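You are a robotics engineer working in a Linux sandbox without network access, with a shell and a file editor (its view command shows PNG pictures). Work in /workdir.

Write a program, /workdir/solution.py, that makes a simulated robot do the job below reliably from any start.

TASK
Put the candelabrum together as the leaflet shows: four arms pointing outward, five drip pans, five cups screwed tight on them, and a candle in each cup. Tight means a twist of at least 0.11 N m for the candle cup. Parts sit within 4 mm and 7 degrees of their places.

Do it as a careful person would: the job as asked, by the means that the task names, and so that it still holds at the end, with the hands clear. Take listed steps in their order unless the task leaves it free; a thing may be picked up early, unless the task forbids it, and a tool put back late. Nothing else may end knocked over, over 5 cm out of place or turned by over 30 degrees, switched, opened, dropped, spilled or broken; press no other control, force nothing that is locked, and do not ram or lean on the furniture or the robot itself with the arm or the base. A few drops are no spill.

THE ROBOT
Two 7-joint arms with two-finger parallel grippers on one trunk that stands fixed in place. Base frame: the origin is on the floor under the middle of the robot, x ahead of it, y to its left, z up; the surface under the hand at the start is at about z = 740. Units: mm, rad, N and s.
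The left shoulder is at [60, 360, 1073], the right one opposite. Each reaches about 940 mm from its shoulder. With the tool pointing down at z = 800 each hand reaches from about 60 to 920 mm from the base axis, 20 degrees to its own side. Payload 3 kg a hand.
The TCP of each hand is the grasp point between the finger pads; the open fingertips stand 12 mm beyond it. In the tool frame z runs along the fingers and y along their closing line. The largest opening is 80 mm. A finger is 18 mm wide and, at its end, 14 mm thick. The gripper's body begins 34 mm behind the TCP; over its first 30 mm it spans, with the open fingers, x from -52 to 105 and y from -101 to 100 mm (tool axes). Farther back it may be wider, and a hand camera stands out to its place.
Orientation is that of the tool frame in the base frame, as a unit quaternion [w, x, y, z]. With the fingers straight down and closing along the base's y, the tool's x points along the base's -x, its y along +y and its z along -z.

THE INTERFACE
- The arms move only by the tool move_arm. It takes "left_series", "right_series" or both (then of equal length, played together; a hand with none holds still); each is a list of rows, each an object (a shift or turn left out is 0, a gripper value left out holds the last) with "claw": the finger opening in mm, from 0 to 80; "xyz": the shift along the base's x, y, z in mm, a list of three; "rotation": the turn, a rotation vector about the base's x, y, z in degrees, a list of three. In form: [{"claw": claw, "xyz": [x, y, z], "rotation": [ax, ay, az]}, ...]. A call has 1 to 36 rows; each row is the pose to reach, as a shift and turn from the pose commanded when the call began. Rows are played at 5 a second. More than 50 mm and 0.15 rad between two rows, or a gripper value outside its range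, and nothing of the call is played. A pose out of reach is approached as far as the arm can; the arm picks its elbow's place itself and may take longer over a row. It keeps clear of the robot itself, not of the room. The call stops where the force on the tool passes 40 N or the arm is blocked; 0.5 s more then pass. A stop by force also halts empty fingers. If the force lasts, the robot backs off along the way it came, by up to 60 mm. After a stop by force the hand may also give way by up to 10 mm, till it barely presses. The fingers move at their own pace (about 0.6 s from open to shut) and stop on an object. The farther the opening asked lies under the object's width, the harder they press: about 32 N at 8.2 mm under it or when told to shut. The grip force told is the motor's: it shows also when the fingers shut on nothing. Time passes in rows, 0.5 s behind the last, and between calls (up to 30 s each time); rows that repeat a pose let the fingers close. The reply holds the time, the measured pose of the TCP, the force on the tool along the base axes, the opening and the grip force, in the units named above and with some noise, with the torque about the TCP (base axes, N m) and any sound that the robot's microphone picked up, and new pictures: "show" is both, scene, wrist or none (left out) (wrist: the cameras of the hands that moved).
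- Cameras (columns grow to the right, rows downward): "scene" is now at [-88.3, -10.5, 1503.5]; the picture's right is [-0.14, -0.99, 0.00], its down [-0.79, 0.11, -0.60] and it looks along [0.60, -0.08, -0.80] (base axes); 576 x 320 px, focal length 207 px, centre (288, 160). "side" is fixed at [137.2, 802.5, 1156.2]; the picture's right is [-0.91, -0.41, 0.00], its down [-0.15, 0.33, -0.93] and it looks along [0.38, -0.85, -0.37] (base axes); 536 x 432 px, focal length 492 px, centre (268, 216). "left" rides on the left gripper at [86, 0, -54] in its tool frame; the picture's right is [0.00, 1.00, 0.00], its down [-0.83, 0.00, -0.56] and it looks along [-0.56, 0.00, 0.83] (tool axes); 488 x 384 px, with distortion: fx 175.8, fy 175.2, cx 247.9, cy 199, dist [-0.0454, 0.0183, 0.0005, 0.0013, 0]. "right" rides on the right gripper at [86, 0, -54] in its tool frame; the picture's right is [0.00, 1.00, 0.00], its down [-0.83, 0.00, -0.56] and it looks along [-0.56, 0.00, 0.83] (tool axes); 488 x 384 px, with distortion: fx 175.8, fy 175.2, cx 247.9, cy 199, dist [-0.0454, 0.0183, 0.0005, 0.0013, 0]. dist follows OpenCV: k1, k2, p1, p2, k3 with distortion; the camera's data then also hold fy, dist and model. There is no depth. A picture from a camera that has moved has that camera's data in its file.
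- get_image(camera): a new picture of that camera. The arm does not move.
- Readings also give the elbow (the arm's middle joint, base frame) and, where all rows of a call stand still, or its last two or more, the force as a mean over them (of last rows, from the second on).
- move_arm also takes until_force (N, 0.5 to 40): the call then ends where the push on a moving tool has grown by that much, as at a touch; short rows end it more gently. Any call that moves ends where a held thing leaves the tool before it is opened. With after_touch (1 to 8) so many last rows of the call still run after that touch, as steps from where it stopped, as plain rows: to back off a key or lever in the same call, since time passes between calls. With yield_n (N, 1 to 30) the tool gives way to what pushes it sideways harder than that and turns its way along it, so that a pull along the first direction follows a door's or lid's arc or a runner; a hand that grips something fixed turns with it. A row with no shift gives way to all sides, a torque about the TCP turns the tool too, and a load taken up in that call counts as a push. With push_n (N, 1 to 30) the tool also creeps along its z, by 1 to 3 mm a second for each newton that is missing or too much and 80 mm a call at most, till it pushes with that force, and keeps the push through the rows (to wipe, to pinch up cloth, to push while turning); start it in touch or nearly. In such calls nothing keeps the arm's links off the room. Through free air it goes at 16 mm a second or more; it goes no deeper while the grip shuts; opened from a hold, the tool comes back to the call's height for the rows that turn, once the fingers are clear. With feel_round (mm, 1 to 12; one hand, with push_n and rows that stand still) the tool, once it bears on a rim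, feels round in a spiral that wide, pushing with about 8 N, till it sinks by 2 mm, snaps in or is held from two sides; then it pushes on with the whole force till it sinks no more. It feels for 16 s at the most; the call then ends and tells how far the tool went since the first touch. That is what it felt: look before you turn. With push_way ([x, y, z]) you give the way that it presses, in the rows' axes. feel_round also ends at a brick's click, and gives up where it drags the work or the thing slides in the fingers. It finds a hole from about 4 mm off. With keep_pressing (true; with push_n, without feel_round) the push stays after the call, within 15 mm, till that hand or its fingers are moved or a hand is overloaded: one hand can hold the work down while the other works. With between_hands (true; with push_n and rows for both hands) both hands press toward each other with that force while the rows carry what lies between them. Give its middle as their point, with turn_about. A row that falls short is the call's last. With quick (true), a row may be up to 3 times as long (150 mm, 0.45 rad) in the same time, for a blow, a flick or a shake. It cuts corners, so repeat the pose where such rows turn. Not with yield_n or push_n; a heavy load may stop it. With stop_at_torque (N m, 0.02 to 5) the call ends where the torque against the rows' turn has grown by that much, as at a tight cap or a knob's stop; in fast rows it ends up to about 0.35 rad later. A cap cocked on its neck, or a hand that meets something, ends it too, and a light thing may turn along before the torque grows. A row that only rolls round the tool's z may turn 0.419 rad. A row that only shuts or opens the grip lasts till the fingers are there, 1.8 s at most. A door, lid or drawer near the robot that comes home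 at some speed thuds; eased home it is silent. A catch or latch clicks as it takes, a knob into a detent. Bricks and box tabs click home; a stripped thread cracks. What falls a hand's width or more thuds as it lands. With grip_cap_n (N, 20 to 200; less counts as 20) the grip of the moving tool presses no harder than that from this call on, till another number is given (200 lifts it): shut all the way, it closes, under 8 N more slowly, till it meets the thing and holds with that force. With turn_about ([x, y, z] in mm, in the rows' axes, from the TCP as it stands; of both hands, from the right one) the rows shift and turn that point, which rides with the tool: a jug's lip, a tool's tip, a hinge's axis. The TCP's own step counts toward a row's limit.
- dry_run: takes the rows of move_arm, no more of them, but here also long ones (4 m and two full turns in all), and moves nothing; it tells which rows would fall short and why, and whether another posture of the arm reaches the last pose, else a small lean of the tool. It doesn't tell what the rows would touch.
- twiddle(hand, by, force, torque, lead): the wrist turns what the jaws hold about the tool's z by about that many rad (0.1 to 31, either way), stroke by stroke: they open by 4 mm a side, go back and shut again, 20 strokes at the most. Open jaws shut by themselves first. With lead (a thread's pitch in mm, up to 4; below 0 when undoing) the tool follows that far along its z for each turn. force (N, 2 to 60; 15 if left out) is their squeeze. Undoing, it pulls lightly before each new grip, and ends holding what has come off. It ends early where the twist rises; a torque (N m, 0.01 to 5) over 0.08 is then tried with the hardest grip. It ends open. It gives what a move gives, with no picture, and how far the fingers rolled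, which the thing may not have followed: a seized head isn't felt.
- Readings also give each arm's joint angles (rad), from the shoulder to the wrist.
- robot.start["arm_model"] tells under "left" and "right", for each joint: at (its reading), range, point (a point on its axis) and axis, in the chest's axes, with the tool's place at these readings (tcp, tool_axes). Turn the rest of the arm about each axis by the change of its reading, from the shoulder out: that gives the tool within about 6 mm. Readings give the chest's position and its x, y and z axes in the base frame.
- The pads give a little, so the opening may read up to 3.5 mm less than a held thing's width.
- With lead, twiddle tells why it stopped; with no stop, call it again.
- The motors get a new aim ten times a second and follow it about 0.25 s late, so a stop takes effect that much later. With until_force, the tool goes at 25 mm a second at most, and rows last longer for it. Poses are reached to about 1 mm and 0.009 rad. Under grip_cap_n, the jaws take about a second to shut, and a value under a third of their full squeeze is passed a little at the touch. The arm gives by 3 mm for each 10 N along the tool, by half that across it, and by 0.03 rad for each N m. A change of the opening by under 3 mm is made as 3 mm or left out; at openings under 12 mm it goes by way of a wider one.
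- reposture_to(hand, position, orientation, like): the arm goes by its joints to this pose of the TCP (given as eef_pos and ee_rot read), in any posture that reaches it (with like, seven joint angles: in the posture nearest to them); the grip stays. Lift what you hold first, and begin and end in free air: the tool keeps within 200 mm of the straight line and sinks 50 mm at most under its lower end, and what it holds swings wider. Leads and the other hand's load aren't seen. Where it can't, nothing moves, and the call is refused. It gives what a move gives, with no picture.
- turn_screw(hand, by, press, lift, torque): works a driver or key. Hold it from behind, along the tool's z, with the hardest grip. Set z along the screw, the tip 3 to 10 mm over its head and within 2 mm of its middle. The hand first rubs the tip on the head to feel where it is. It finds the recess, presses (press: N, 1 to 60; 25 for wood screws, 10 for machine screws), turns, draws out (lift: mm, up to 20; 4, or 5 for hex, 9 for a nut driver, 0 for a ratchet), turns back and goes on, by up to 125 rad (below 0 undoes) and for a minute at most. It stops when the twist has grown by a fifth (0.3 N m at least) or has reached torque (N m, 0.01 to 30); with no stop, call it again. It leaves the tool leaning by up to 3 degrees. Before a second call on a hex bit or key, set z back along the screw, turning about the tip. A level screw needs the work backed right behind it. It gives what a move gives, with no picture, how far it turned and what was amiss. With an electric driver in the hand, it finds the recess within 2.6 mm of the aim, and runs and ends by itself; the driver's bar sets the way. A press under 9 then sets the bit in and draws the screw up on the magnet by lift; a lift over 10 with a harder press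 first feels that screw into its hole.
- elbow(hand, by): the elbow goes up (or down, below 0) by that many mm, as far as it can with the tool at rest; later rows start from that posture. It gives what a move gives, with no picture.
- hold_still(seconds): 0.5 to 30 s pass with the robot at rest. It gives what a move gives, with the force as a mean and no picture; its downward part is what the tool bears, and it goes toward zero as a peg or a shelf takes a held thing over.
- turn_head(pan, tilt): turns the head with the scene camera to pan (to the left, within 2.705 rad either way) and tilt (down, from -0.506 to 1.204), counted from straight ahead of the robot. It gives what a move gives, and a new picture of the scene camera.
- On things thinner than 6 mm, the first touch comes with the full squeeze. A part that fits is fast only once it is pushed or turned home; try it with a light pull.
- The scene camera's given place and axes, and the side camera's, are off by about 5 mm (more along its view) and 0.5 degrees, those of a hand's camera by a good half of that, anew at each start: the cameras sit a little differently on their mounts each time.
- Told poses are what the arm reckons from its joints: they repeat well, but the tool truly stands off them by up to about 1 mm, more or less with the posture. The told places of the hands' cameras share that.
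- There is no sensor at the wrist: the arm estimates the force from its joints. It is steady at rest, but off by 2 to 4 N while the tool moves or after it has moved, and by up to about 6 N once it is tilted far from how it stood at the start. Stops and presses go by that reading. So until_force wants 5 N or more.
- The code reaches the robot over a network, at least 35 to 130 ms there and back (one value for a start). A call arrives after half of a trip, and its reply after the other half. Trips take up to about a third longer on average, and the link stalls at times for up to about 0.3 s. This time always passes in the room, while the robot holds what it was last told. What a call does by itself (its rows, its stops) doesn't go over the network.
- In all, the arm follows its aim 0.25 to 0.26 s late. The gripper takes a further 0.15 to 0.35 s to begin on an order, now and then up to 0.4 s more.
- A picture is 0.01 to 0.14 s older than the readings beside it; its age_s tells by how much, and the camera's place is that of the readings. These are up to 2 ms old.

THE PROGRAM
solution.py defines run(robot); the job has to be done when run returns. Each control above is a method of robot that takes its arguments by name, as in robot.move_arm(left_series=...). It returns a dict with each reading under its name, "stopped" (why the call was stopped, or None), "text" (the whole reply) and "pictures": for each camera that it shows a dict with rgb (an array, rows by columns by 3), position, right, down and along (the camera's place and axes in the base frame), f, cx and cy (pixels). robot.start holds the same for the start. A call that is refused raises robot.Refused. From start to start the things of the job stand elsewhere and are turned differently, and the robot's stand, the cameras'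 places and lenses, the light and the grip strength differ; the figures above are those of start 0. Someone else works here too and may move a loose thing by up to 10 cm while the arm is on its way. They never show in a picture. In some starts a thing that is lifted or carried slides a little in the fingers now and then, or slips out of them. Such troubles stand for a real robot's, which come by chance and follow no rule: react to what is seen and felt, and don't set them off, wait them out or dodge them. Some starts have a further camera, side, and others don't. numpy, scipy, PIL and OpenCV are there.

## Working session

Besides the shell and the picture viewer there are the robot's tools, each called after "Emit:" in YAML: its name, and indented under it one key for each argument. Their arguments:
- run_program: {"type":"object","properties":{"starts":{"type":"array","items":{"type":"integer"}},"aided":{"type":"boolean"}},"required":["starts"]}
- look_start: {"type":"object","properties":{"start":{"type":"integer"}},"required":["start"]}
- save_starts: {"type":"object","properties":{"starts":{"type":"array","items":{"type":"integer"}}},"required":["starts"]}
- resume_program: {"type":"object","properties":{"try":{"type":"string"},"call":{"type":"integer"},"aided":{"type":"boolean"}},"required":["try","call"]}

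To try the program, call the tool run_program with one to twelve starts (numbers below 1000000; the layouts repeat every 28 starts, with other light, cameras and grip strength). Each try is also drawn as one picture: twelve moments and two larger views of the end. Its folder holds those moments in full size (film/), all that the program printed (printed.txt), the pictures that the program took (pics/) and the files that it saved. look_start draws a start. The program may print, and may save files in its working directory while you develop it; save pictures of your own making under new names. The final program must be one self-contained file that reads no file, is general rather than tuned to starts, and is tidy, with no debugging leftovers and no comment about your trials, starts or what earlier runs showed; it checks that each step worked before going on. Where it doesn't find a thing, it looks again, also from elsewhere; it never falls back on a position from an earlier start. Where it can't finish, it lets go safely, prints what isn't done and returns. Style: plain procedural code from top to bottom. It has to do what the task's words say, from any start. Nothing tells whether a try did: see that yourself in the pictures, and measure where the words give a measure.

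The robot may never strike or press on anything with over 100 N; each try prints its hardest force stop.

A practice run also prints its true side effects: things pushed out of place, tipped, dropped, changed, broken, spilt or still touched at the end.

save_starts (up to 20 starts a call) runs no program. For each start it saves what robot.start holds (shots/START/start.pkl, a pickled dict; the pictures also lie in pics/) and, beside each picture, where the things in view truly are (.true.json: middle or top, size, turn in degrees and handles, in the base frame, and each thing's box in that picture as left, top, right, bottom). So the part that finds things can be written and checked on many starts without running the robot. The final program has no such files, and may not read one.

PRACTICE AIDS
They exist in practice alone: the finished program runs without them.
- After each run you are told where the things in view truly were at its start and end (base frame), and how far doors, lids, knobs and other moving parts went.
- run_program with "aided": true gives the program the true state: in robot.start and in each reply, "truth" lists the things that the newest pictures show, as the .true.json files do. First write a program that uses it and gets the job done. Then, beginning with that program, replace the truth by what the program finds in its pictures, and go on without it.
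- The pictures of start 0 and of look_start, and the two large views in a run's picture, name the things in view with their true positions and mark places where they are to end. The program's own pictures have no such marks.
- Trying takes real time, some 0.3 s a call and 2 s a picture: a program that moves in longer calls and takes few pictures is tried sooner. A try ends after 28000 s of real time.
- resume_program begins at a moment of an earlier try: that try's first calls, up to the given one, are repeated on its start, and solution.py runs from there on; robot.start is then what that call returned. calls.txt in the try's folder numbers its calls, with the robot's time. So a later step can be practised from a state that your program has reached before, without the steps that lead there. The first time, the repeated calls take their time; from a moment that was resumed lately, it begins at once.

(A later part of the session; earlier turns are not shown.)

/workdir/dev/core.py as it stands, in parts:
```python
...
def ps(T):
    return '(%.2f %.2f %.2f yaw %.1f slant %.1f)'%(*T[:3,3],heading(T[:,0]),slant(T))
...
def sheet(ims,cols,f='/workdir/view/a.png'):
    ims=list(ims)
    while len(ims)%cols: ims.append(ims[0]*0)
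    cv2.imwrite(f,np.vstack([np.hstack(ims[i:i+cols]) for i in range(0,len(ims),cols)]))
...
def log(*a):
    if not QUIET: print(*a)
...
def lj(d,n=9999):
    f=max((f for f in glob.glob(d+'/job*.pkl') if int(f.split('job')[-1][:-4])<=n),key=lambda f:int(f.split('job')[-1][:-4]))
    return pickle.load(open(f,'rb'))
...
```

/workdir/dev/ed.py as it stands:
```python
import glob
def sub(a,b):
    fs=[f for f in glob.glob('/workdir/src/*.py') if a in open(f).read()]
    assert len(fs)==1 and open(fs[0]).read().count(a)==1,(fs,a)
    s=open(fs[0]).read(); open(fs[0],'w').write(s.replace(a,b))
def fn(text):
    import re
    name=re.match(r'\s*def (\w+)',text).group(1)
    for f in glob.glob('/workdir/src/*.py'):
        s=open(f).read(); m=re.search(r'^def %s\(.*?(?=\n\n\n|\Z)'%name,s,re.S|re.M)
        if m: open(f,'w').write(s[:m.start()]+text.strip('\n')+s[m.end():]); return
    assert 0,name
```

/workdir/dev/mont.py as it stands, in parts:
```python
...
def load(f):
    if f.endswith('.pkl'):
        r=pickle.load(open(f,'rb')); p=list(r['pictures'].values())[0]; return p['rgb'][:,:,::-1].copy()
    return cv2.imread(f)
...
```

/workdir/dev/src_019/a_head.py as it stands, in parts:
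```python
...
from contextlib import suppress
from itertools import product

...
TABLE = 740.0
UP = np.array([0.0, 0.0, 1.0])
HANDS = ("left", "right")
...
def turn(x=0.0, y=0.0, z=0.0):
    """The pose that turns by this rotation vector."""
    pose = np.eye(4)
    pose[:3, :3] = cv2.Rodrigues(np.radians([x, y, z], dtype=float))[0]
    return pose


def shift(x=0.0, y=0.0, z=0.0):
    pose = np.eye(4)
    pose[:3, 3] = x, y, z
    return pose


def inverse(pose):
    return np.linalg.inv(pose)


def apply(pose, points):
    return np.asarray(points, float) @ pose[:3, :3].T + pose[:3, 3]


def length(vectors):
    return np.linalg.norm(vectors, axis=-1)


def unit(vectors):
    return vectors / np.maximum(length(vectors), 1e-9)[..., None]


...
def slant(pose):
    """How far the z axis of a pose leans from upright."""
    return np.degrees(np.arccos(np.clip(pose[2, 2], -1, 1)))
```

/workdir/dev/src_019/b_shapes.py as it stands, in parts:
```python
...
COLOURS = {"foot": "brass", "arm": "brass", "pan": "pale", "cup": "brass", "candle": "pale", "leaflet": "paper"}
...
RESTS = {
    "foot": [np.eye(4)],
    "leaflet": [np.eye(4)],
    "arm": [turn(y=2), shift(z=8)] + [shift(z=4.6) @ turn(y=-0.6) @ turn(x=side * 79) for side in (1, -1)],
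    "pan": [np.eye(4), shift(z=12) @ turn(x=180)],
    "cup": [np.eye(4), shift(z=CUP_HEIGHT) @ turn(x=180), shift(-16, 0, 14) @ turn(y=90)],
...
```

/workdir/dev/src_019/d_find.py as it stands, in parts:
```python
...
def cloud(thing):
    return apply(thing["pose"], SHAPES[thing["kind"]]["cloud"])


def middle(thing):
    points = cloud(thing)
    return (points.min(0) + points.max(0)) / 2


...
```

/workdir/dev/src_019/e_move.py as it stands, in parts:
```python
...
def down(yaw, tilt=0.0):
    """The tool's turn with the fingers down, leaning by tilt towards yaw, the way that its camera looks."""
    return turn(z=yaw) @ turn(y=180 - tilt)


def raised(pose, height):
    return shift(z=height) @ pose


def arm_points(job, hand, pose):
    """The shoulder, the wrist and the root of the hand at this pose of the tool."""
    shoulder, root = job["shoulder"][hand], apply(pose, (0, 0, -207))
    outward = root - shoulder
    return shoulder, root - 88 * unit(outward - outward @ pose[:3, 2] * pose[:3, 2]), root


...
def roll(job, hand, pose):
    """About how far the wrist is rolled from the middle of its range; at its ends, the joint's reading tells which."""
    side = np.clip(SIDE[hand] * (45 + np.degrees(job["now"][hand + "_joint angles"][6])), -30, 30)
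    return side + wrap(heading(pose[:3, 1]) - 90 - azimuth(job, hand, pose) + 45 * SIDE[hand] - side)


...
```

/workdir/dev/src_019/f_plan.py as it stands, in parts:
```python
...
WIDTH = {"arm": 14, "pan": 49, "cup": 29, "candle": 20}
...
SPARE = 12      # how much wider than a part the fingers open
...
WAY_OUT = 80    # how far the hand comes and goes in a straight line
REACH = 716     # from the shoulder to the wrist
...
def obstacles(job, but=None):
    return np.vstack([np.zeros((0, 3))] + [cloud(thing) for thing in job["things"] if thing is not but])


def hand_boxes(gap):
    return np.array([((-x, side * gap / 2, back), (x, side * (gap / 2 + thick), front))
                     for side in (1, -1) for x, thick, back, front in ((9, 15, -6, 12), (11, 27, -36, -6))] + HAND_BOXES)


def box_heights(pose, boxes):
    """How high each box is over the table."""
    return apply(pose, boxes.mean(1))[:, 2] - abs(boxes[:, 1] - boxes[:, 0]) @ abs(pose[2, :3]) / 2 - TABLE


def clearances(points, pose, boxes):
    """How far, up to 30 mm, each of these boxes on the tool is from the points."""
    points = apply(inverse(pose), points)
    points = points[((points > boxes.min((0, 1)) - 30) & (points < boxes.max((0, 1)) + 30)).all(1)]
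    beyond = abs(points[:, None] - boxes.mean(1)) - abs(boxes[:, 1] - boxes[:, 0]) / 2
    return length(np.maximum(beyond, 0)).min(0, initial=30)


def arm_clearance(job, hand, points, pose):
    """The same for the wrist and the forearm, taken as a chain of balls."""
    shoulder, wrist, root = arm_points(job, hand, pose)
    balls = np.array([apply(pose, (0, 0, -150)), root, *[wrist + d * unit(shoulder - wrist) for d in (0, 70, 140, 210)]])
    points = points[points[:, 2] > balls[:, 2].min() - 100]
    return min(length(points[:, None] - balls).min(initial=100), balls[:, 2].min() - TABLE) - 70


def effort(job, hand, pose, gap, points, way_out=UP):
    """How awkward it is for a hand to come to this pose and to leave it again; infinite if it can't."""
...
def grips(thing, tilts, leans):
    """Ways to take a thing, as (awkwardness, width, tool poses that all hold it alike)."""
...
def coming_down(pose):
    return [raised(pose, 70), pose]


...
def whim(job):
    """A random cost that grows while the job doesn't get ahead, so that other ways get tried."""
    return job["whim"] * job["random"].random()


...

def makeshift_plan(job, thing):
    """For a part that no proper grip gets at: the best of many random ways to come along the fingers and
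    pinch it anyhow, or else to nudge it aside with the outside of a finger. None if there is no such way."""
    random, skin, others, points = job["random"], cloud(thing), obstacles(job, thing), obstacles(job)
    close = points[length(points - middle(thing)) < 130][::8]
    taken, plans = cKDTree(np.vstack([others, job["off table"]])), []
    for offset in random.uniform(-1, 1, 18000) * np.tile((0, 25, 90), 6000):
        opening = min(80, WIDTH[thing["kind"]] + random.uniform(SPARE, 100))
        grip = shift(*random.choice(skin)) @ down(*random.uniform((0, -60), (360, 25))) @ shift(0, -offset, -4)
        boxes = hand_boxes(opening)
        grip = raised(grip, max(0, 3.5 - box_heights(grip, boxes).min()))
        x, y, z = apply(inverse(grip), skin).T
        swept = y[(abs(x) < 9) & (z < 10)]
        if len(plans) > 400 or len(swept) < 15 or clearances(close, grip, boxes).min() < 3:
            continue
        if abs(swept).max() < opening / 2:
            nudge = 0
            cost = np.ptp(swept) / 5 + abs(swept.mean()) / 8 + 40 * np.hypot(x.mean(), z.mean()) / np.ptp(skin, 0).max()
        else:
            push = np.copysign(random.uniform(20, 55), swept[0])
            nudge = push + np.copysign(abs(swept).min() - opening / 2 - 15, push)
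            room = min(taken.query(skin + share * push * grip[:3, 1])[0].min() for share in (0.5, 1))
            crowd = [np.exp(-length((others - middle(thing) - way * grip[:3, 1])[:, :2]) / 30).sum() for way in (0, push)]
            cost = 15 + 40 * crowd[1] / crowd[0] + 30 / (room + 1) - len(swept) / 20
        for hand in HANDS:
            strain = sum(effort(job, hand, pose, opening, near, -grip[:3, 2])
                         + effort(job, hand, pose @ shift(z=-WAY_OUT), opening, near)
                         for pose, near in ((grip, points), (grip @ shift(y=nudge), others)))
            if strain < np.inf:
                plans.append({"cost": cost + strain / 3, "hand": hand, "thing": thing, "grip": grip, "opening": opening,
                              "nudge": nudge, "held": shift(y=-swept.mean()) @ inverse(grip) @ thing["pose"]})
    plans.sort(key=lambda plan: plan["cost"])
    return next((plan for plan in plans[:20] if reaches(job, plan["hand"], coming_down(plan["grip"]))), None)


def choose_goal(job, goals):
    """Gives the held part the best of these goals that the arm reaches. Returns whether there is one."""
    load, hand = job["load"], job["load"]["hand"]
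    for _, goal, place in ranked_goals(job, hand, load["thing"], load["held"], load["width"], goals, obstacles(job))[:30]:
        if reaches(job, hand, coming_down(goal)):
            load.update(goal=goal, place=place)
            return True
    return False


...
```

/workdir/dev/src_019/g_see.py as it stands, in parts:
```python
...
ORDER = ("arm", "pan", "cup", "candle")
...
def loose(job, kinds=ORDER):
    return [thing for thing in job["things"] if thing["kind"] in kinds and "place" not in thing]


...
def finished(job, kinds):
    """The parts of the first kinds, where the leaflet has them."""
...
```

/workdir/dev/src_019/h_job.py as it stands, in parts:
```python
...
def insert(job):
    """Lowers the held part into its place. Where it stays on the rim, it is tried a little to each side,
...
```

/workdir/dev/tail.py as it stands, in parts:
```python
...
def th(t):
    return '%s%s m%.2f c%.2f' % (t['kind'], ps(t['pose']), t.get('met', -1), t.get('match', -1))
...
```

```bash
cd /workdir && for d in runs/*; do echo -n "$d:$(ls $d | wc -l) "; done; echo; ls runs/016_start0 | head -20; ls runs/019_start26; cat dev/pv.py; cat dev/x_drop.py | head -5
```

```text
runs/003_start0:17 runs/004_start0:33 runs/005_start0:19 runs/006_start1:4 runs/007_start0:5 runs/007_start1:5 runs/007_start2:5 runs/007_start3:5 runs/007_start4:5 runs/007_start5:5 runs/007_start6:5 runs/007_start7:5 runs/007_start8:5 runs/007_start9:5 runs/008_start0:34 runs/008_start1:31 runs/008_start2:30 runs/008_start3:34 runs/008_start4:34 runs/008_start5:31 runs/009_start0:27 runs/009_start1:27 runs/010_start0:126 runs/010_start1:161 runs/011_start0:49 runs/012_start0:10 runs/013_start0:121 runs/013_start2:124 runs/013_start3:103 runs/014_start3:75 runs/014_start4:68 runs/015_start5:116 runs/015_start6:107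 runs/015_start7:132 runs/016_start0:363 runs/016_start1:337 runs/016_start3:192 runs/016_start4:347 runs/017_start0:0 runs/017_start1:0 runs/017_start2:0 runs/017_start20:0 runs/017_start21:0 runs/017_start22:0 runs/017_start4:0 runs/017_start5:0 runs/017_start6:0 runs/017_start7:0 runs/017_start8:0 runs/017_start9:0 runs/018_start10:0 runs/018_start11:0 runs/018_start12:0 runs/018_start13:0 runs/018_start14:0 runs/018_start15:0 runs/018_start16:0 runs/018_start17:0 runs/018_start18:0 runs/018_start19:0 runs/018_start2:0 runs/018_start8:0 runs/019_start10:0 runs/019_start19:0 runs/019_start20:0 runs/019_start21:0 runs/019_start22:0 runs/019_start23:0 runs/019_start24:0 runs/019_start25:0 runs/019_start26:0 runs/019_start27:0 
calls.txt
film.png
fits.pkl
job000.pkl
job024.pkl
job042.pkl
job058.pkl
job074.pkl
job091.pkl
job108.pkl
job126.pkl
job130.pkl
job148.pkl
job164.pkl
job180.pkl
job201.pkl
job217.pkl
job220.pkl
job251.pkl
job266.pkl
import sys,pickle,cv2,numpy as np
d=sys.argv[1]; ims=[]
for n in sys.argv[2:]:
    if '/' in n: d=n; continue
    r=pickle.load(open(f'{d}/v{int(n):03d}.pkl','rb')); p=list(r['pictures'].values())[0]
    im=np.clip(p['rgb'][...,::-1]*1.15,0,255).astype(np.uint8)[:320].copy(); cv2.putText(im,n,(3,14),0,0.5,(255,255,255),1); ims.append(im)
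c=min(3,len(ims))
while len(ims)%c: ims.append(ims[0]*0)
cv2.imwrite('view/a.png',np.vstack([np.hstack(ims[i:i+c]) for i in range(0,len(ims),c)]))
_move, _pick_up = move, pick_up
def pick_up(job, plan):
    if 'rng' not in DEV: DEV['rng'] = np.random.default_rng(int(1000 * abs(job['foot']['pose'][0, 3])))
    r = DEV['rng'].random()
    DEV['drop'] = 'lift' if r < 0.14 else 'carry' if r < 0.28 else None
```

```bash
cd /workdir && cat > dev/lg.sh <<'E'
#!/bin/bash
# lg.sh RUN from to : log lines between two calls
awk -v a=${2:-0} -v b=${3:-99999} '{n=substr($1,2)+0; if(n>=a&&n<=b)print substr($0,1,'${W:-170}')}' /workdir/runs/$1/log.txt
E
cat > dev/tr.sh <<'E'
#!/bin/bash
# tr.sh RUNGLOB : the notable events
for d in /workdir/runs/$1; do echo "== $(basename $d) $(tail -n1 $d/log.txt) $(head -c 150 $d/printed.txt | head -n1)"; grep -E "${G:-TROUBLE|DROP|FETCH|no plan|LOST|PROUD|fetched}" $d/log.txt | cut -c1-${W:-130}; done
E
chmod +x dev/*.sh; cat > dev/map.py <<'E'
import sys; sys.path.insert(0,'/workdir/dev')
from core import *
def topmap(job,c=None,half=330,size=660,extra=(),hands=()):
    c=job['foot']['pose'][:2,3] if c is None else np.array(c); s=size/2/half
    im=np.full((size,size,3),235,np.uint8)
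    def dots(P,col,r=1):
        for p in P: cv2.circle(im,(int(size/2-(p[1]-c[1])*s),int(size/2-(p[0]-c[0])*s)),r,col,-1)
    dots(job.get('off table',[]),(190,190,190),3); dots(job['wood'],(80,120,170),2)
    for t in job['things']: dots(cloud(t),{'brass':(0,150,190),'pale':(190,120,120),'paper':(90,90,90)}[COLOURS[t['kind']]] if 'place' in t or t['kind'] not in ORDER else (0,0,220))
    for P in extra: dots(P,(0,160,0))
    for pose,gap in hands:
        for b in hand_boxes(gap):
            P=apply(pose,list(product(*b.T))); u=np.c_[size/2-(P[:,1]-c[1])*s,size/2-(P[:,0]-c[0])*s].astype(np.int32)
            cv2.polylines(im,[cv2.convexHull(u)],True,(200,0,200),1)
    return im
if __name__=='__main__':
    job=lj('/workdir/runs/'+sys.argv[1],int(sys.argv[2])); cv2.imwrite('/workdir/view/a.png',topmap(job))
    for t in loose(job): print(th(t))
E
python3 - <<'E'
import sys; sys.path.insert(0,'/workdir/dev')
from core import *
for d in sorted(glob.glob('/workdir/runs/01[3-6]*')):
    try:
        j=lj(d); print(d[-12:],ps(j['foot']['pose']),[ps(t['pose']) for t in j['things'] if t['kind']=='leaflet'],list(j.keys())[-6:])
    except Exception as e: print(d,e)
E
cat runs/016_start0/log.txt | head -40
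```

```text
s/013_start0 (494.6 -101.0 739.8 yaw 45.0 sl 0.0) ['(757.8 -132.9 740.0 yaw -0.4 sl 0.0)'] ['random', 'whim', 'foot', 'off table', 'spots', 'variant']
s/013_start2 (645.1 -100.1 740.0 yaw 45.2 sl 0.0) ['(891.7 -35.7 740.0 yaw -4.7 sl 0.0)'] ['random', 'whim', 'foot', 'off table', 'spots', 'variant']
s/013_start3 (494.2 -99.5 740.0 yaw 44.8 sl 0.0) ['(727.2 -64.2 740.0 yaw 0.7 sl 0.0)'] ['random', 'whim', 'foot', 'off table', 'spots', 'variant']
s/014_start3 (494.7 -100.0 740.2 yaw 44.8 sl 0.0) ['(727.8 -60.0 740.0 yaw 0.8 sl 0.0)'] ['scans', 'surveyed', 'random', 'whim', 'foot', 'off table']
s/014_start4 (545.2 -150.2 739.9 yaw 44.7 sl 0.0) ['(793.7 -158.4 740.0 yaw 2.6 sl 0.0)'] ['scans', 'surveyed', 'random', 'whim', 'foot', 'off table']
s/015_start5 (595.4 -150.3 740.0 yaw 44.9 sl 0.0) ['(761.1 -279.7 740.0 yaw 1.6 sl 0.0)'] ['surveyed', 'random', 'whim', 'foot', 'off table', 'spots']
s/015_start6 (595.6 -50.7 740.0 yaw 44.4 sl 0.0) ['(859.2 -42.0 740.0 yaw -1.8 sl 0.0)'] ['surveyed', 'random', 'whim', 'foot', 'off table', 'spots']
s/015_start7 (644.7 -199.6 740.0 yaw 45.3 sl 0.0) ['(883.8 -82.4 740.0 yaw -0.9 sl 0.0)'] ['surveyed', 'random', 'whim', 'foot', 'off table', 'spots']
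s/016_start0 (494.9 -100.5 742.4 yaw 44.9 sl 0.0) ['(751.4 -131.4 739.1 yaw -0.1 sl 0.0)'] ['reviewed', 'random', 'whim', 'foot', 'off table', 'spots']
s/016_start1 (595.2 -150.2 739.9 yaw 45.3 sl 0.0) ['(850.1 -215.0 741.3 yaw -0.5 sl 0.0)'] ['reviewed', 'random', 'whim', 'foot', 'off table', 'spots']
s/016_start3 (494.6 -99.9 740.9 yaw 44.7 sl 0.0) ['(721.9 -62.4 740.0 yaw 0.8 sl 0.0)'] ['reviewed', 'random', 'whim', 'foot', 'off table', 'spots']
s/016_start4 (544.3 -150.3 739.1 yaw 46.1 sl 0.0) ['(792.6 -157.2 742.1 yaw 3.7 sl 0.0)'] ['reviewed', 'random', 'whim', 'foot', 'off table', 'spots']
[16 43] cal right (494.5 -100.5 742.4 yaw 44.9 sl 0.0) 0.6679546700349022 [-0.97  0.37  1.52] [0.19 0.18 0.24]
[24 71] cal left (494.5 -100.7 742.4 yaw 45.1 sl 0.0) 0.6645840129176733 [4.55 3.4  2.27] [ 0.19  0.24 -0.08]
[24 71] ['foot(494.5 -100.7 742.4 yaw 45.1 sl 0.0) m0.50 c0.88', 'leaflet(751.4 -131.4 739.1 yaw -0.1 sl 0.0) m0.54 c0.80'] 2684
[24 71]    found cup(539.0 -321.4 745.0 yaw 0.0 sl 2.4) m0.70 c0.86
[24 71]    found cup(684.4 -281.4 743.5 yaw 0.0 sl 1.1) m0.71 c0.82
[24 71]    found pan(670.4 207.4 740.1 yaw 0.0 sl 0.0) m0.55 c0.96
[24 71]    found cup(614.4 -356.1 742.5 yaw 0.0 sl 0.8) m0.67 c0.83
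[24 71]    found pan(641.2 96.0 740.1 yaw 0.0 sl 0.0) m0.53 c0.93
[24 71]    found cup(310.1 -342.0 743.1 yaw 0.0 sl 0.5) m0.68 c0.76
[24 71]    found candle(329.9 -470.2 745.3 yaw 0.0 sl 0.0) m0.61 c0.82
[24 71]    found candle(540.7 -466.1 746.9 yaw -0.0 sl 0.8) m0.69 c0.73
[24 71]    found cup(297.1 -116.9 745.2 yaw -0.0 sl 0.3) m0.70 c0.72
[24 71]    found pan(394.2 362.9 740.3 yaw 0.0 sl 0.0) m0.61 c0.78
[24 71]    found pan(380.4 -151.0 740.1 yaw 0.0 sl 0.0) m0.58 c0.81
[24 71]    found pan(511.8 293.5 740.3 yaw 0.0 sl 0.0) m0.57 c0.78
[24 71]    found arm(362.7 -214.6 740.2 yaw -86.9 sl 2.0) m0.51 c0.82
[24 71]    found arm(602.2 -167.8 740.3 yaw -18.7 sl 2.0) m0.45 c0.87
[24 71]    found candle(435.0 -468.2 745.1 yaw 0.0 sl 0.0) m0.53 c0.77
[24 71]    found candle(382.1 -469.2 745.2 yaw 0.0 sl 0.0) m0.54 c0.76
[24 71]    found arm(594.9 5.1 740.3 yaw 164.1 sl 2.0) m0.46 c0.83
[24 71]    found candle(487.8 -467.8 745.1 yaw 0.0 sl 0.0) m0.53 c0.76
[24 71]    found arm(346.9 245.3 742.8 yaw -86.9 sl 3.7) m0.57 c0.70
[28 102] PLAN pan(380.4 -151.0 740.1 yaw 0.0 sl 0.0) m0.58 c0.81 right (381.9 -150.1 755.6 yaw 30 tilt -12 lean 0) -> None (330.9 31.5 755.5 yaw 60 tilt -12 lean 0) cost 2.0
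[30 107]    refresh pan(381.4 -149.2 741.2 yaw 0.0 sl 0.0) m0.62 c0.95 by [1.04 1.8  1.12]  ERR [0.4 0.8 1.2]
[30 107]    refresh cup(296.6 -116.5 743.0 yaw -0.0 sl 0.3) m0.73 c0.93 by [-0.44  0.41 -2.26]  ERR [ 0.7 -0.5  3. ]
[30 107]    refresh arm(363.2 -213.1 741.6 yaw -86.5 sl 2.0) m0.47 c0.93 by [0.54 1.52 1.34]  ERR [0.1 0.2 2. ]
[35 114]    held pan gap 47.5 met 0.47 by [ 0.01 -0.27 -0.76] [ 0.03 -0.14 -0.06] ERR [1.2 0.2 2. ]
[35 114]   set down (330.6 31.6 754.8 yaw 60 tilt -12 lean -0) 0.8445195157070333
[39 123]    lowered [0.79 0.33 1.87] [-0.9, -0.8, -0.1] True
[42 126]    refresh pan(330.3 29.8 741.9 yaw 30.1 sl 0.4) m0.65 c0.97 by [-0.65 -0.47  0.02]  ERR [ 0.2 -0.2  1.9]
[44 126] PLAN arm(346.9 245.3 742.8 yaw -86.9 sl 3.7) m0.57 c0.70 right (347.3 244.7 780.3 yaw 93 tilt 12 lean 0) -> 2 (477.5 -117.7 841.8 yaw 45 tilt 16 lean -1) cost 5.3
[46 131]    refresh arm(345.5 245.9 742.3 yaw -86.5 sl 3.7) m0.64 c0.91 by [-1.38  0.54 -0.56]  ERR [-0.5 -0.5  2.1]
[46 131]    refresh pan(394.1 362.9 740.3 yaw 0.0 sl 0.0) m0.55 c0.65 by [-0.1   0.04  0.  ]  ERR [ 0.1 -0.1  0.3]
[51 138]    held arm gap 13.5 met 0.60 by [-0.85 -0.39 -0.41] [ 0.08 -0.32  0.09] ERR [0.5 0.3 2.7]
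[52 144]    held arm gap 13.5 met 0.55 by [ 0.03 -0.72 -0.1 ] [ 0.49 -0.2   0.19] ERR [-0.2 -0.8  2.5]
[52 144]    mounted foot None (494.5 -100.6 741.9 yaw 45.1 sl 0.0) met 0.84 shown 0.41 col 1.00 by [-0.07  0.03 -0.57] 
[52 144]    goal (476.6 -117.4 841.5 yaw 45 tilt 15 lean -0) target (479.6 -115.5 804.4 yaw -134.9 sl 0.0)
[55 150]    lowered [ 0.72 -0.08  0.13] [1.1, -0.9, -0.8] True
[58 154]    mounted arm 2 (479.4 -114.9 804.5 yaw -134.7 sl 1.1) met 0.60 shown 0.93 col 1.00 by [-0.24  0.66  0.08] ERR [-0.3  0.2  2.6]
[58 154] no plan arm(594.9 5.1 740.3 yaw 164.1 sl 2.0) m0.46 c0.83 seat_goals
```

```bash
cd /workdir/dev && cat > e3.py <<'E'
from ed import *
fn('''
def makeshift_plan(job, thing):
    """For a part that no proper grip gets at: the best of many random ways to pinch it anyhow and carry it
    a little, or else to nudge it along with one finger, to where there is more room. None if there is no way."""
    skin, centre, others, points = cloud(thing), middle(thing), obstacles(job, thing), obstacles(job)
    solid = cKDTree(np.vstack([others, job["wood"][job["wood"][:, 2] < TABLE + 10], job["off table"]]))
    taken = np.unique(solid.data[length(solid.data - centre) < 350, :2].round(-1), axis=0)
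    plans = []
    for plan in makeshift_moves(job, thing):
        end = (centre + plan["shifts"][-1])[:2]
        plan["cost"] += 12 * np.log1p(np.exp(-length(taken - end) / 30).sum()) + length(end - (550, 0)) / 40
        plans.append(plan)
    possible = []
    for plan in sorted(plans, key=lambda plan: plan["cost"])[:1500]:
        grip, opening, shifts = plan["grip"], plan["opening"], np.array([0 * UP, *plan["shifts"]])
        room = solid.query(skin[::3, None] + np.linspace(shifts[:-1], shifts[1:], 4)[1:].reshape(-1, 3))[0].min()
        way = np.linspace([grip, *plan["way"][:-1]], plan["way"], 4)[1:].reshape(-1, 4, 4)
        if len(possible) > 40 or any(clearances(others, pose, hand_boxes(opening)).min() < 3 for pose in way):
            continue
        for hand in HANDS:
            strain = sum(effort(job, hand, pose, opening, near, -grip[:3, 2])
                         + effort(job, hand, pose @ shift(z=-WAY_OUT), opening, near)
                         for pose, near in ((grip, points), (plan["way"][-1], others)))
            if strain < np.inf:
                possible.append({**plan, "hand": hand, "cost": plan["cost"] + strain / 4 + 15 / (room + 1) + whim(job)})
    possible.sort(key=lambda plan: plan["cost"])
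    return next((plan for plan in possible[:20] if reaches(job, plan["hand"], coming_down(plan["grip"]))), None)
''')
sub('''def makeshift_plan(''','''def poses_beside(job, thing):
    """Random tool poses, each with an opening, at which the fingers are close by a part and nothing is touched."""
    random, skin, points = job["random"], cloud(thing), obstacles(job)
    close = points[length(points - middle(thing)) < 170][::6]
    for _ in range(30000):
        opening = min(80, WIDTH[thing["kind"]] + random.uniform(SPARE, 100))
        yaw, lean, tilt, ahead, aside = random.uniform((0, -8, -55, -20, -65), (360, 8, 25, 20, 65))
        pose = shift(*random.choice(skin)) @ turn(z=yaw) @ shift(ahead, aside) @ turn(x=lean) @ down(0, tilt)
        pose = raised(pose, max(-4, 3.5 - box_heights(pose, hand_boxes(opening)).min()))
        if clearances(close, pose, hand_boxes(opening)).min() > 3:
            yield pose, opening


def first_touch(points, pose, boxes, way):
    """How far these boxes on the tool go along a way till they meet one of the points, and that point."""
    ends = (apply(inverse(pose), points)[:, None, None] - boxes) / (way @ pose[:3, :3])
    enter, leave = ends.min(2).max(2), ends.max(2).min(2)
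    distance = np.where((0 < enter) & (enter < leave), enter, np.inf).min(1)
    return distance.min(), points[distance.argmin()]


def makeshift_moves(job, thing):
    """Random pinches and nudges: the way that the hand goes on from its grip, and how the part shifts on it."""
    random, skin, centre = job["random"], cloud(thing), middle(thing)
    for grip, opening in islice(poses_beside(job, thing), 1500):
        boxes, (x, y, z) = hand_boxes(opening), apply(inverse(grip), skin).T
        swept = y[(abs(x) < 8) & (z < 9)]
        plan = {"thing": thing, "grip": grip, "opening": opening, "pinch": len(swept) > 14 and max(abs(swept)) < opening / 2}
        for yaw, far in random.uniform((0, 12), (360, 120 if plan["pinch"] else 60), (8, 2)):
            way = apply(turn(z=yaw), (far, 0, 0))
            if plan["pinch"]:
                lift = random.choice((1, 25)) * UP
                sink = min(skin[:, 2].min() - TABLE, box_heights(grip, boxes).min() - 3.5) * UP
                ways, lag = [lift, lift + way, way - sink], swept.mean() * grip[:3, 1]
                cost = np.ptp(swept) / 10 + length(lag) / 4 + 15 * np.hypot(x.mean(), z.mean()) / np.ptp(skin, 0).max()
            else:
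                gap, touched = first_touch(skin, grip, boxes[[0, 2]] - np.array([[0, 0, 0], [0, 0, 3]]), unit(way))
                if gap > 25 or abs(unit((centre - touched)[:2]) @ way[:2]) < 0.8 * far:
                    continue
                ways, lag, cost = [way + gap * unit(way)], gap * unit(way), 12
            yield {**plan, "cost": cost, "way": [shift(*step) @ grip for step in ways], "shifts": ways - lag}


def makeshift_plan(''')
sub('from itertools import product','from itertools import islice, product')
E
python3 e3.py; cat > t5.py <<'E'
import sys; sys.path.insert(0,'/workdir/dev')
from core import *
from map import topmap
import copy
def reaches(*a): return True
import core; core.reaches=reaches
JOBS=[lj('/workdir/runs/'+d,30) for d in ('016_start0','016_start1','016_start3','016_start4','015_start5','015_start7')]
def scene(seed):
    rng=np.random.default_rng(seed); job=copy.deepcopy(JOBS[seed%len(JOBS)]); job['whim']=0; job['random']=rng
    job['now']={h+'_joint angles':np.zeros(7) for h in HANDS}
    job['foot']['pose'][2,3]=TABLE
    kind=rng.choice(ORDER); k=ORDER.index(kind)
    parts=finished(job,ORDER[:k+1]); parts=[p for p in parts if p['kind']!=kind or rng.random()<0.5]
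    job['things']=[t for t in job['things'] if t['kind'] not in ORDER or ORDER.index(t['kind'])>k and length(middle(t)-job['foot']['pose'][:3,3])>200]+parts
    tree=cKDTree(np.vstack([obstacles(job),job['wood'],job['off table']]))
    while True:
        rest=[r for r in RESTS[kind] if kind in('pan','cup') or slant(r)>20]; rest=rest[rng.integers(len(rest))]
        a,r=rng.uniform(0,2*np.pi),rng.uniform(60,170)
        t={'kind':kind,'pose':turn(z=rng.uniform(0,360))@rest}
        t['pose']=shift(*(job['foot']['pose'][:3,3]+[r*np.cos(a),r*np.sin(a),0]-middle(t)*[1,1,0]))@t['pose']
        P=cloud(t)
        if tree.query(P)[0].min()>2 and length((P-job['foot']['pose'][:3,3])[:,:2]).min()>60: break
    job['things'].append(t); return job,t
def proper(job,t):
    pts=obstacles(job,t)
    return any(effort(job,h,p,w+SPARE,pts)<np.inf for _,w,ps_ in grips(t,range(-60,41,10),[0]) for p in ps_ for h in HANDS)
if __name__=='__main__':
  for seed in range(int(sys.argv[1]),int(sys.argv[2])):
    job,t=scene(seed); out=[]; t0=time.time(); p0=(middle(t)-job['foot']['pose'][:3,3])[:2].round()
    if proper(job,t): continue
    ok=False
    for i in range(4):
        plan=core.makeshift_plan(job,t)
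        if not plan: out.append('none'); 
        else:
            t['pose']=shift(*plan['shifts'][-1])@t['pose']; out.append('%s%.0f c%.0f'%('P' if plan['pinch'] else 'N',length(plan['shifts'][-1]),plan['cost']))
            if proper(job,t): ok=True; break
        if out.count('none')>1: break
    print(seed,t['kind'],p0,'sl%.0f'%slant(t['pose']),out,'OK' if ok else 'FAIL','%.0fs'%(time.time()-t0),flush=True)
E
export OMP_NUM_THREADS=1; (timeout 500 python3 t5.py 0 40 > /tmp/a.txt 2>&1 &); timeout 500 python3 t5.py 40 80 > /tmp/b.txt 2>&1; sleep 20; cat /tmp/a.txt /tmp/b.txt
```

```text
0 candle [-110.  -87.] sl90 ['P116 c33'] OK 20s
1 pan [ 49. -93.] sl180 ['P79 c47', 'P52 c34'] OK 28s
2 candle [ -67. -102.] sl90 ['P104 c30'] OK 19s
3 candle [-77.  10.] sl90 ['N27 c58', 'none', 'P39 c58', 'P95 c49'] OK 58s
4 cup [ 92. -65.] sl0 ['none', 'none'] FAIL 23s
5 cup [-49. -70.] sl0 ['N14 c64', 'none', 'none'] FAIL 43s
6 pan [-44. -86.] sl180 ['N17 c63', 'none', 'none'] FAIL 38s
7 candle [150.   5.] sl90 ['P22 c41', 'P62 c41', 'P106 c31'] OK 66s
8 cup [-93.  38.] sl0 ['N17 c52', 'P14 c43'] OK 50s
9 pan [ 103. -124.] sl180 ['P48 c31'] OK 8s
10 candle [ -57. -142.] sl90 ['P98 c24'] OK 20s
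11 arm [ -56. -102.] sl79 ['P113 c33'] OK 16s
13 candle [91. -9.] sl90 ['none', 'none'] FAIL 32s
15 candle [-19. -96.] sl90 ['P89 c32'] OK 16s
16 cup [ 109. -109.] sl180 ['P63 c50'] OK 12s
17 cup [-115.   56.] sl90 ['P41 c41', 'P41 c37', 'P15 c36'] OK 40s
40 cup [-96.  15.] sl90 ['P69 c40'] OK 17s
41 cup [-126.   -9.] sl90 ['P33 c40', 'P27 c37', 'P24 c37', 'P13 c37'] FAIL 58s
43 cup [  1. -89.] sl180 ['P79 c36'] OK 20s
44 cup [50. 83.] sl0 ['P109 c47'] OK 15s
45 candle [  36. -120.] sl90 ['P100 c26'] OK 17s
46 cup [-100. -105.] sl90 ['P109 c31', 'P15 c24'] OK 28s
49 arm [145.  12.] sl79 ['P92 c28', 'P15 c25'] OK 18s
50 candle [111.  48.] sl90 ['N13 c53', 'P38 c45', 'P18 c40', 'P16 c40'] FAIL 76s
52 candle [105.  45.] sl90 ['none', 'none'] FAIL 24s
53 candle [  57. -123.] sl90 ['P77 c30', 'P103 c24'] OK 31s
54 pan [-137.   22.] sl180 ['P35 c39'] OK 10s
55 candle [ -47. -157.] sl90 ['P38 c28', 'P17 c26'] OK 26s
56 pan [-78. -62.] sl180 ['N38 c52', 'P93 c38'] OK 32s
57 arm [59. 89.] sl79 ['P76 c37', 'P23 c29', 'P17 c30', 'P12 c27'] FAIL 40s
58 cup [-88. -19.] sl90 ['P69 c41'] OK 17s
59 candle [167.   6.] sl90 ['none', 'none'] FAIL 42s
```

```bash
cd /workdir/dev && cat > t6.py <<'E'
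from t5 import *
ims=[]
for seed in map(int,sys.argv[1:]):
    job,t=scene(seed); ims.append(topmap(job,half=270,size=360))
sheet(ims,4)
E
python3 t6.py 4 5 6 13 41 50 52 59
```

```text
(no output)
```

View /workdir/view/a.png

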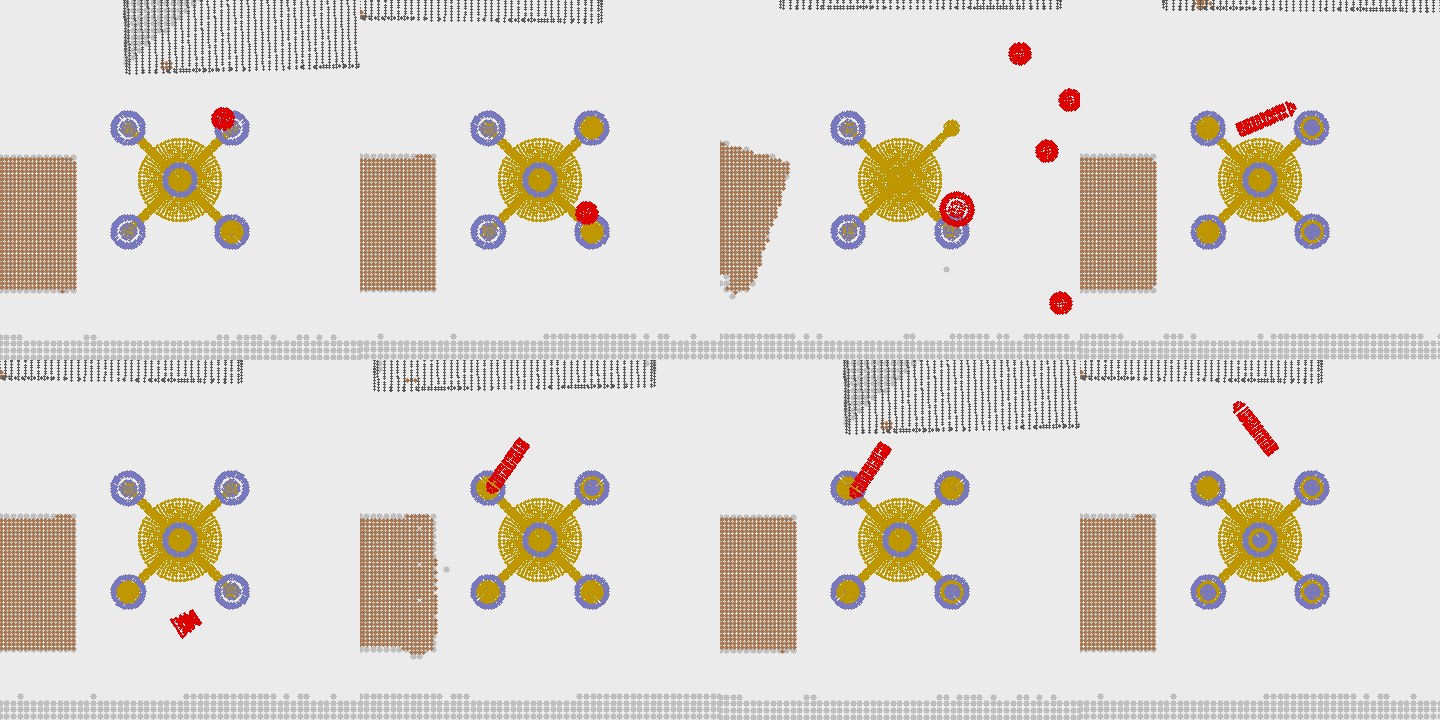

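```bash
cd /workdir/dev && cat > e4.py <<'E'
from ed import *
import re
f='/workdir/src/f_plan.py'; s=open(f).read()
a=s.index('def poses_beside('); b=s.index('def choose_goal(')
s=s[:a]+'''def first_touch(points, pose, boxes, way):
    """How far these boxes on the tool go along a way till they meet one of the points, and that point."""
    ends = (apply(inverse(pose), points)[:, None, None] - boxes) / (way @ pose[:3, :3] + 1e-9)
    enter, leave = ends.min(2).max(2), ends.max(2).min(2)
    distance = np.where((0 < enter) & (enter < leave), enter, np.inf).min(1)
    return distance.min(), points[distance.argmin()]


def pinch_or_nudge(skin, grip, opening, way, lift):
    """Moves a part along the table: carried at this lift if it lies between the fingers, else pushed by one of them.
    Returns the awkwardness, the tool's shifts from the grip and the part's shifts, or None if it wouldn't follow."""
    boxes, (x, y, z) = hand_boxes(opening), apply(inverse(grip), skin).T
    swept = y[(abs(x) < 8) & (z < 9)]
    if len(swept) > 14 and abs(swept).max() < opening / 2:
        sink = min(skin[:, 2].min() - TABLE, box_heights(grip, boxes).min() - 3.5)
        shifts, centring = np.array([lift * UP, lift * UP + way, way - sink * UP]), -swept.mean() * grip[:3, 1]
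        off_middle = np.hypot(x.mean(), z.mean()) / np.ptp(skin, 0).max()
        return np.ptp(swept) / 10 + length(centring) / 4 + 15 * off_middle, shifts, shifts + centring
    gap, touched = first_touch(skin, grip, boxes[[0, 2]] - [0 * UP, 3 * UP], unit(way))
    if gap < 25 and length(way) < 70 and abs(unit((skin.mean(0) - touched)[:2]) @ unit(way[:2])) > 0.8:
        return 12, np.array([way + gap * unit(way)]), np.array([way])
    return None


def makeshift_move(job, thing, scene, values, bound):
    """The plan for a pinch or a nudge with these values, if it touches nothing else and costs less than the bound."""
    yaw, ahead, aside, height, lean, tilt, opening, course, far, lift = values
    grip = shift(*scene["skin"].mean(0)) @ turn(z=yaw) @ shift(ahead, aside, height) @ turn(x=lean) @ down(0, tilt)
    boxes = hand_boxes(opening)
    grip = raised(grip, max(0, 3.5 - box_heights(grip, boxes).min()))
    moves = clearances(scene["close"], grip, boxes).min() > 3 and pinch_or_nudge(
        scene["skin"], grip, opening, apply(turn(z=course), (far, 0, 0)), lift)
    if not moves:
        return None
    cost, shifts, part_shifts = moves
    end = (scene["skin"].mean(0) + part_shifts[-1])[:2]
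    cost += 14 * np.log1p(np.exp(-length(scene["taken"] - end) / 40).sum()) + length(end - (550, 0)) / 30
    passed, part_passed = (np.linspace([0 * UP, *s[:-1]], s, 6)[1:].reshape(-1, 3) for s in (shifts, part_shifts))
    if cost > bound or any(clearances(scene["others"][::3], shift(*s) @ grip, boxes).min() < 3 for s in passed):
        return None
    strains = [sum(effort(job, hand, pose, opening, scene[near], -grip[:3, 2])
                   + effort(job, hand, pose @ shift(z=-WAY_OUT), opening, scene[near])
                   for pose, near in ((grip, "all"), (shift(*shifts[-1]) @ grip, "others"))) for hand in HANDS]
    if min(strains) == np.inf:
        return None
    room = scene["solid"].query(scene["skin"][::3, None] + part_passed)[0].min(0).clip(0, 15)
    return {"cost": cost + min(strains) / 5 + (60 / (room + 1)).mean(), "hand": HANDS[np.argmin(strains)],
            "thing": thing, "grip": grip, "opening": opening, "shifts": shifts, "end": end, "values": values, "ps": part_shifts}


def makeshift_plan(job, thing):
    """For a part that no proper grip gets at: a pinch or a nudge that takes it to where there is more room, or None.
    Random ones are tried, and the best of them are varied."""
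    random, centre = job["random"], middle(thing)
    scene = {name: points[length(points - centre) < 450] for name, points in (
        ("skin", cloud(thing)), ("others", obstacles(job, thing)), ("all", obstacles(job)))}
    scene["close"] = scene["all"][length(scene["all"] - centre) < 190][::6]
    scene["solid"] = cKDTree(np.vstack([scene["others"], job["wood"] * (1, 1, 0) + TABLE * UP, job["off table"]]))
    scene["taken"] = np.unique(scene["solid"].data[:, :2].round(-1), axis=0)
    size = np.ptp(scene["skin"], 0) / 2
    low, high = np.transpose([(0, 360), (-25 - size.max(), 20 + size.max()), (-60 - size.max(), 60 + size.max()),
                              (-15, size[2]), (-12, 12), (-55, 35), (0, 80), (0, 360), (10, 160), (1, 25)])
    plans, varied = [], 0
    for _ in range(200000):
        values = random.uniform(low, high)
        if plans and random.random() < 0.3:
            step = 0.1 * random.random() * (high - low) * random.normal(size=len(low))
            values, varied = np.clip(random.choice(plans)["values"] + step, low, high), varied + 1
        plan = makeshift_move(job, thing, scene, values, plans[-1]["cost"] if len(plans) == 20 else np.inf)
        if plan:
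            plans = sorted([*plans, plan], key=lambda plan: plan["cost"])[:20]
        if varied > 6000:
            break
    return next((plan for plan in plans if reaches(job, plan["hand"], coming_down(plan["grip"]))), None)


'''+s[b:]
open(f,'w').write(s)
sub('from itertools import islice, product','from itertools import product')
E
python3 e4.py; sed -i "s/t\['pose'\]=shift(\*plan\['shifts'\]\[-1\])/t['pose']=shift(*plan['ps'][-1])/; s/'P' if plan\['pinch'\] else 'N'/'P' if len(plan['shifts'])>1 else 'N'/; s/for seed in range(int(sys.argv\[1\]),int(sys.argv\[2\])):/for seed in eval(sys.argv[1]):/; s/if out.count('none')>1/if out.count('none')>0/" t5.py
export OMP_NUM_THREADS=1; (timeout 560 python3 t5.py 4,5,6,13,3 > /tmp/a.txt 2>&1 &); timeout 560 python3 t5.py 41,50,52,59,57 > /tmp/b.txt 2>&1; sleep 5; cat /tmp/a.txt /tmp/b.txt
```

```text
4 cup [ 92. -65.] sl0 ['none'] FAIL 77s
5 cup [-49. -70.] sl0 ['P131 c54'] OK 72s
6 pan [-44. -86.] sl180 ['none'] FAIL 72s
13 candle [91. -9.] sl90 ['none'] FAIL 88s
41 cup [-126.   -9.] sl90 ['P160 c57'] OK 57s
50 candle [111.  48.] sl90 ['none'] FAIL 80s
52 candle [105.  45.] sl90 ['none'] FAIL 81s
59 candle [167.   6.] sl90 ['none'] FAIL 64s
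57 arm [59. 89.] sl79 ['P50 c56', 'P21 c54'] OK 78s
```

```bash
cd /workdir/dev && cat > t7.py <<'E'
from t5 import *
from collections import Counter
C=Counter()
def effort(job, hand, pose, gap, points, way_out=UP):
    shoulder, wrist, root = arm_points(job, hand, pose)
    stretch, rolled, boxes = length(wrist - shoulder), abs(roll(job, hand, pose)), hand_boxes(gap)
    heights = box_heights(pose, boxes)
    why=None
    if not 230<stretch<REACH: why='reach'
    elif rolled>=145: why='roll'
    elif not(root[0]>220 and abs(root[1])<800): why='root'
    elif not(heights[:4].min() > 1 and heights[4:].min() > 3): why='table'
    elif arm_clearance(job, hand, points, pose)<3.5: why='arm'
    r=np.inf if why else E0(job,hand,pose,gap,points,way_out)
    if way_out is not UP: C[(hand,why or ('box' if r==np.inf else 'ok'))]+=1
    return r
E0=core.effort; core.effort=effort
P0=core.pinch_or_nudge
def pn(*a):
    r=P0(*a); C['free']+=1; C['valid']+=r is not None; return r
core.pinch_or_nudge=pn
for seed in eval(sys.argv[1]):
    C.clear(); job,t=scene(seed); core.makeshift_plan(job,t); print(seed,job['foot']['pose'][:2,3],sorted(C.items(),key=str),flush=True)
E
export OMP_NUM_THREADS=1; (timeout 560 python3 t7.py 4,6,13 > /tmp/a.txt 2>&1 &); timeout 560 python3 t7.py 50,52,59 > /tmp/b.txt 2>&1; sleep 15; cat /tmp/a.txt /tmp/b.txt; ls /workdir/runs/016_start0 | grep -v -E '^(v|job)[0-9]'; python3 - <<'E'
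import pickle
r=pickle.load(open('/workdir/shots/0/start.pkl','rb')); print(r['arm_model']['right'])
E
```

```text
4 [ 595.51 -150.08] [('free', 658), ('valid', 20)]
6 [ 494.54 -100.68] [('free', 5024), ('valid', 98), (('left', 'reach'), 6), (('right', 'box'), 2), (('right', 'ok'), 2), (('right', 'roll'), 2)]
one'] FAIL 100s
50 [ 494.99 -100.12] [('free', 5645), ('valid', 200), (('left', 'ok'), 10), (('left', 'reach'), 26), (('right', 'arm'), 32), (('right', 'ok'), 2), (('right', 'reach'), 2)]
52 [ 595.51 -150.08] [('free', 1477), ('valid', 2)]
59 [ 644.58 -199.93] [('free', 8382), ('valid', 744), (('left', 'reach'), 218), (('right', 'arm'), 73), (('right', 'reach'), 141), (('right', 'roll'), 4)]
calls.txt
film.png
fits.pkl
log.txt
printed.txt
solution.py
{'at': [0.1199, 0.02758, 0.08273, 2.16351, -0.00279, 0.9512, 0.20403], 'range': [[-2.86234, 2.86234], [-1.72788, 1.72788], [-2.86234, 2.86234], [0.10472, 3.03687], [-2.86234, 2.86234], [-0.57596, 3.12414], [-3.64774, 2.07694]], 'point': [[60.0, -360.0, 0.0], [60.0, -360.0, 0.0], [68.6, -359.0, 315.9], [149.4, -342.4, 313.6], [502.4, -269.5, 157.6], [502.4, -269.5, 157.6], [588.5, -251.7, 50.5]], 'axis': [[0.0, 0.0, 1.0], [-0.1197, 0.9928, 0.0], [0.0273, 0.0033, 0.9996], [-0.2012, 0.9795, 0.0023], [0.7969, 0.165, -0.5812], [-0.2028, 0.9792, 0.0], [-0.0006, -0.0001, -1.0]], 'slides': [False, False, False, False, False, False, False], 'tcp': [588.5, -251.7, -49.5], 'tool_axes': [[-1.0, -0.0001, 0.0006], [-0.0001, 1.0, -0.0001], [-0.0006, -0.0001, -1.0]]}
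```

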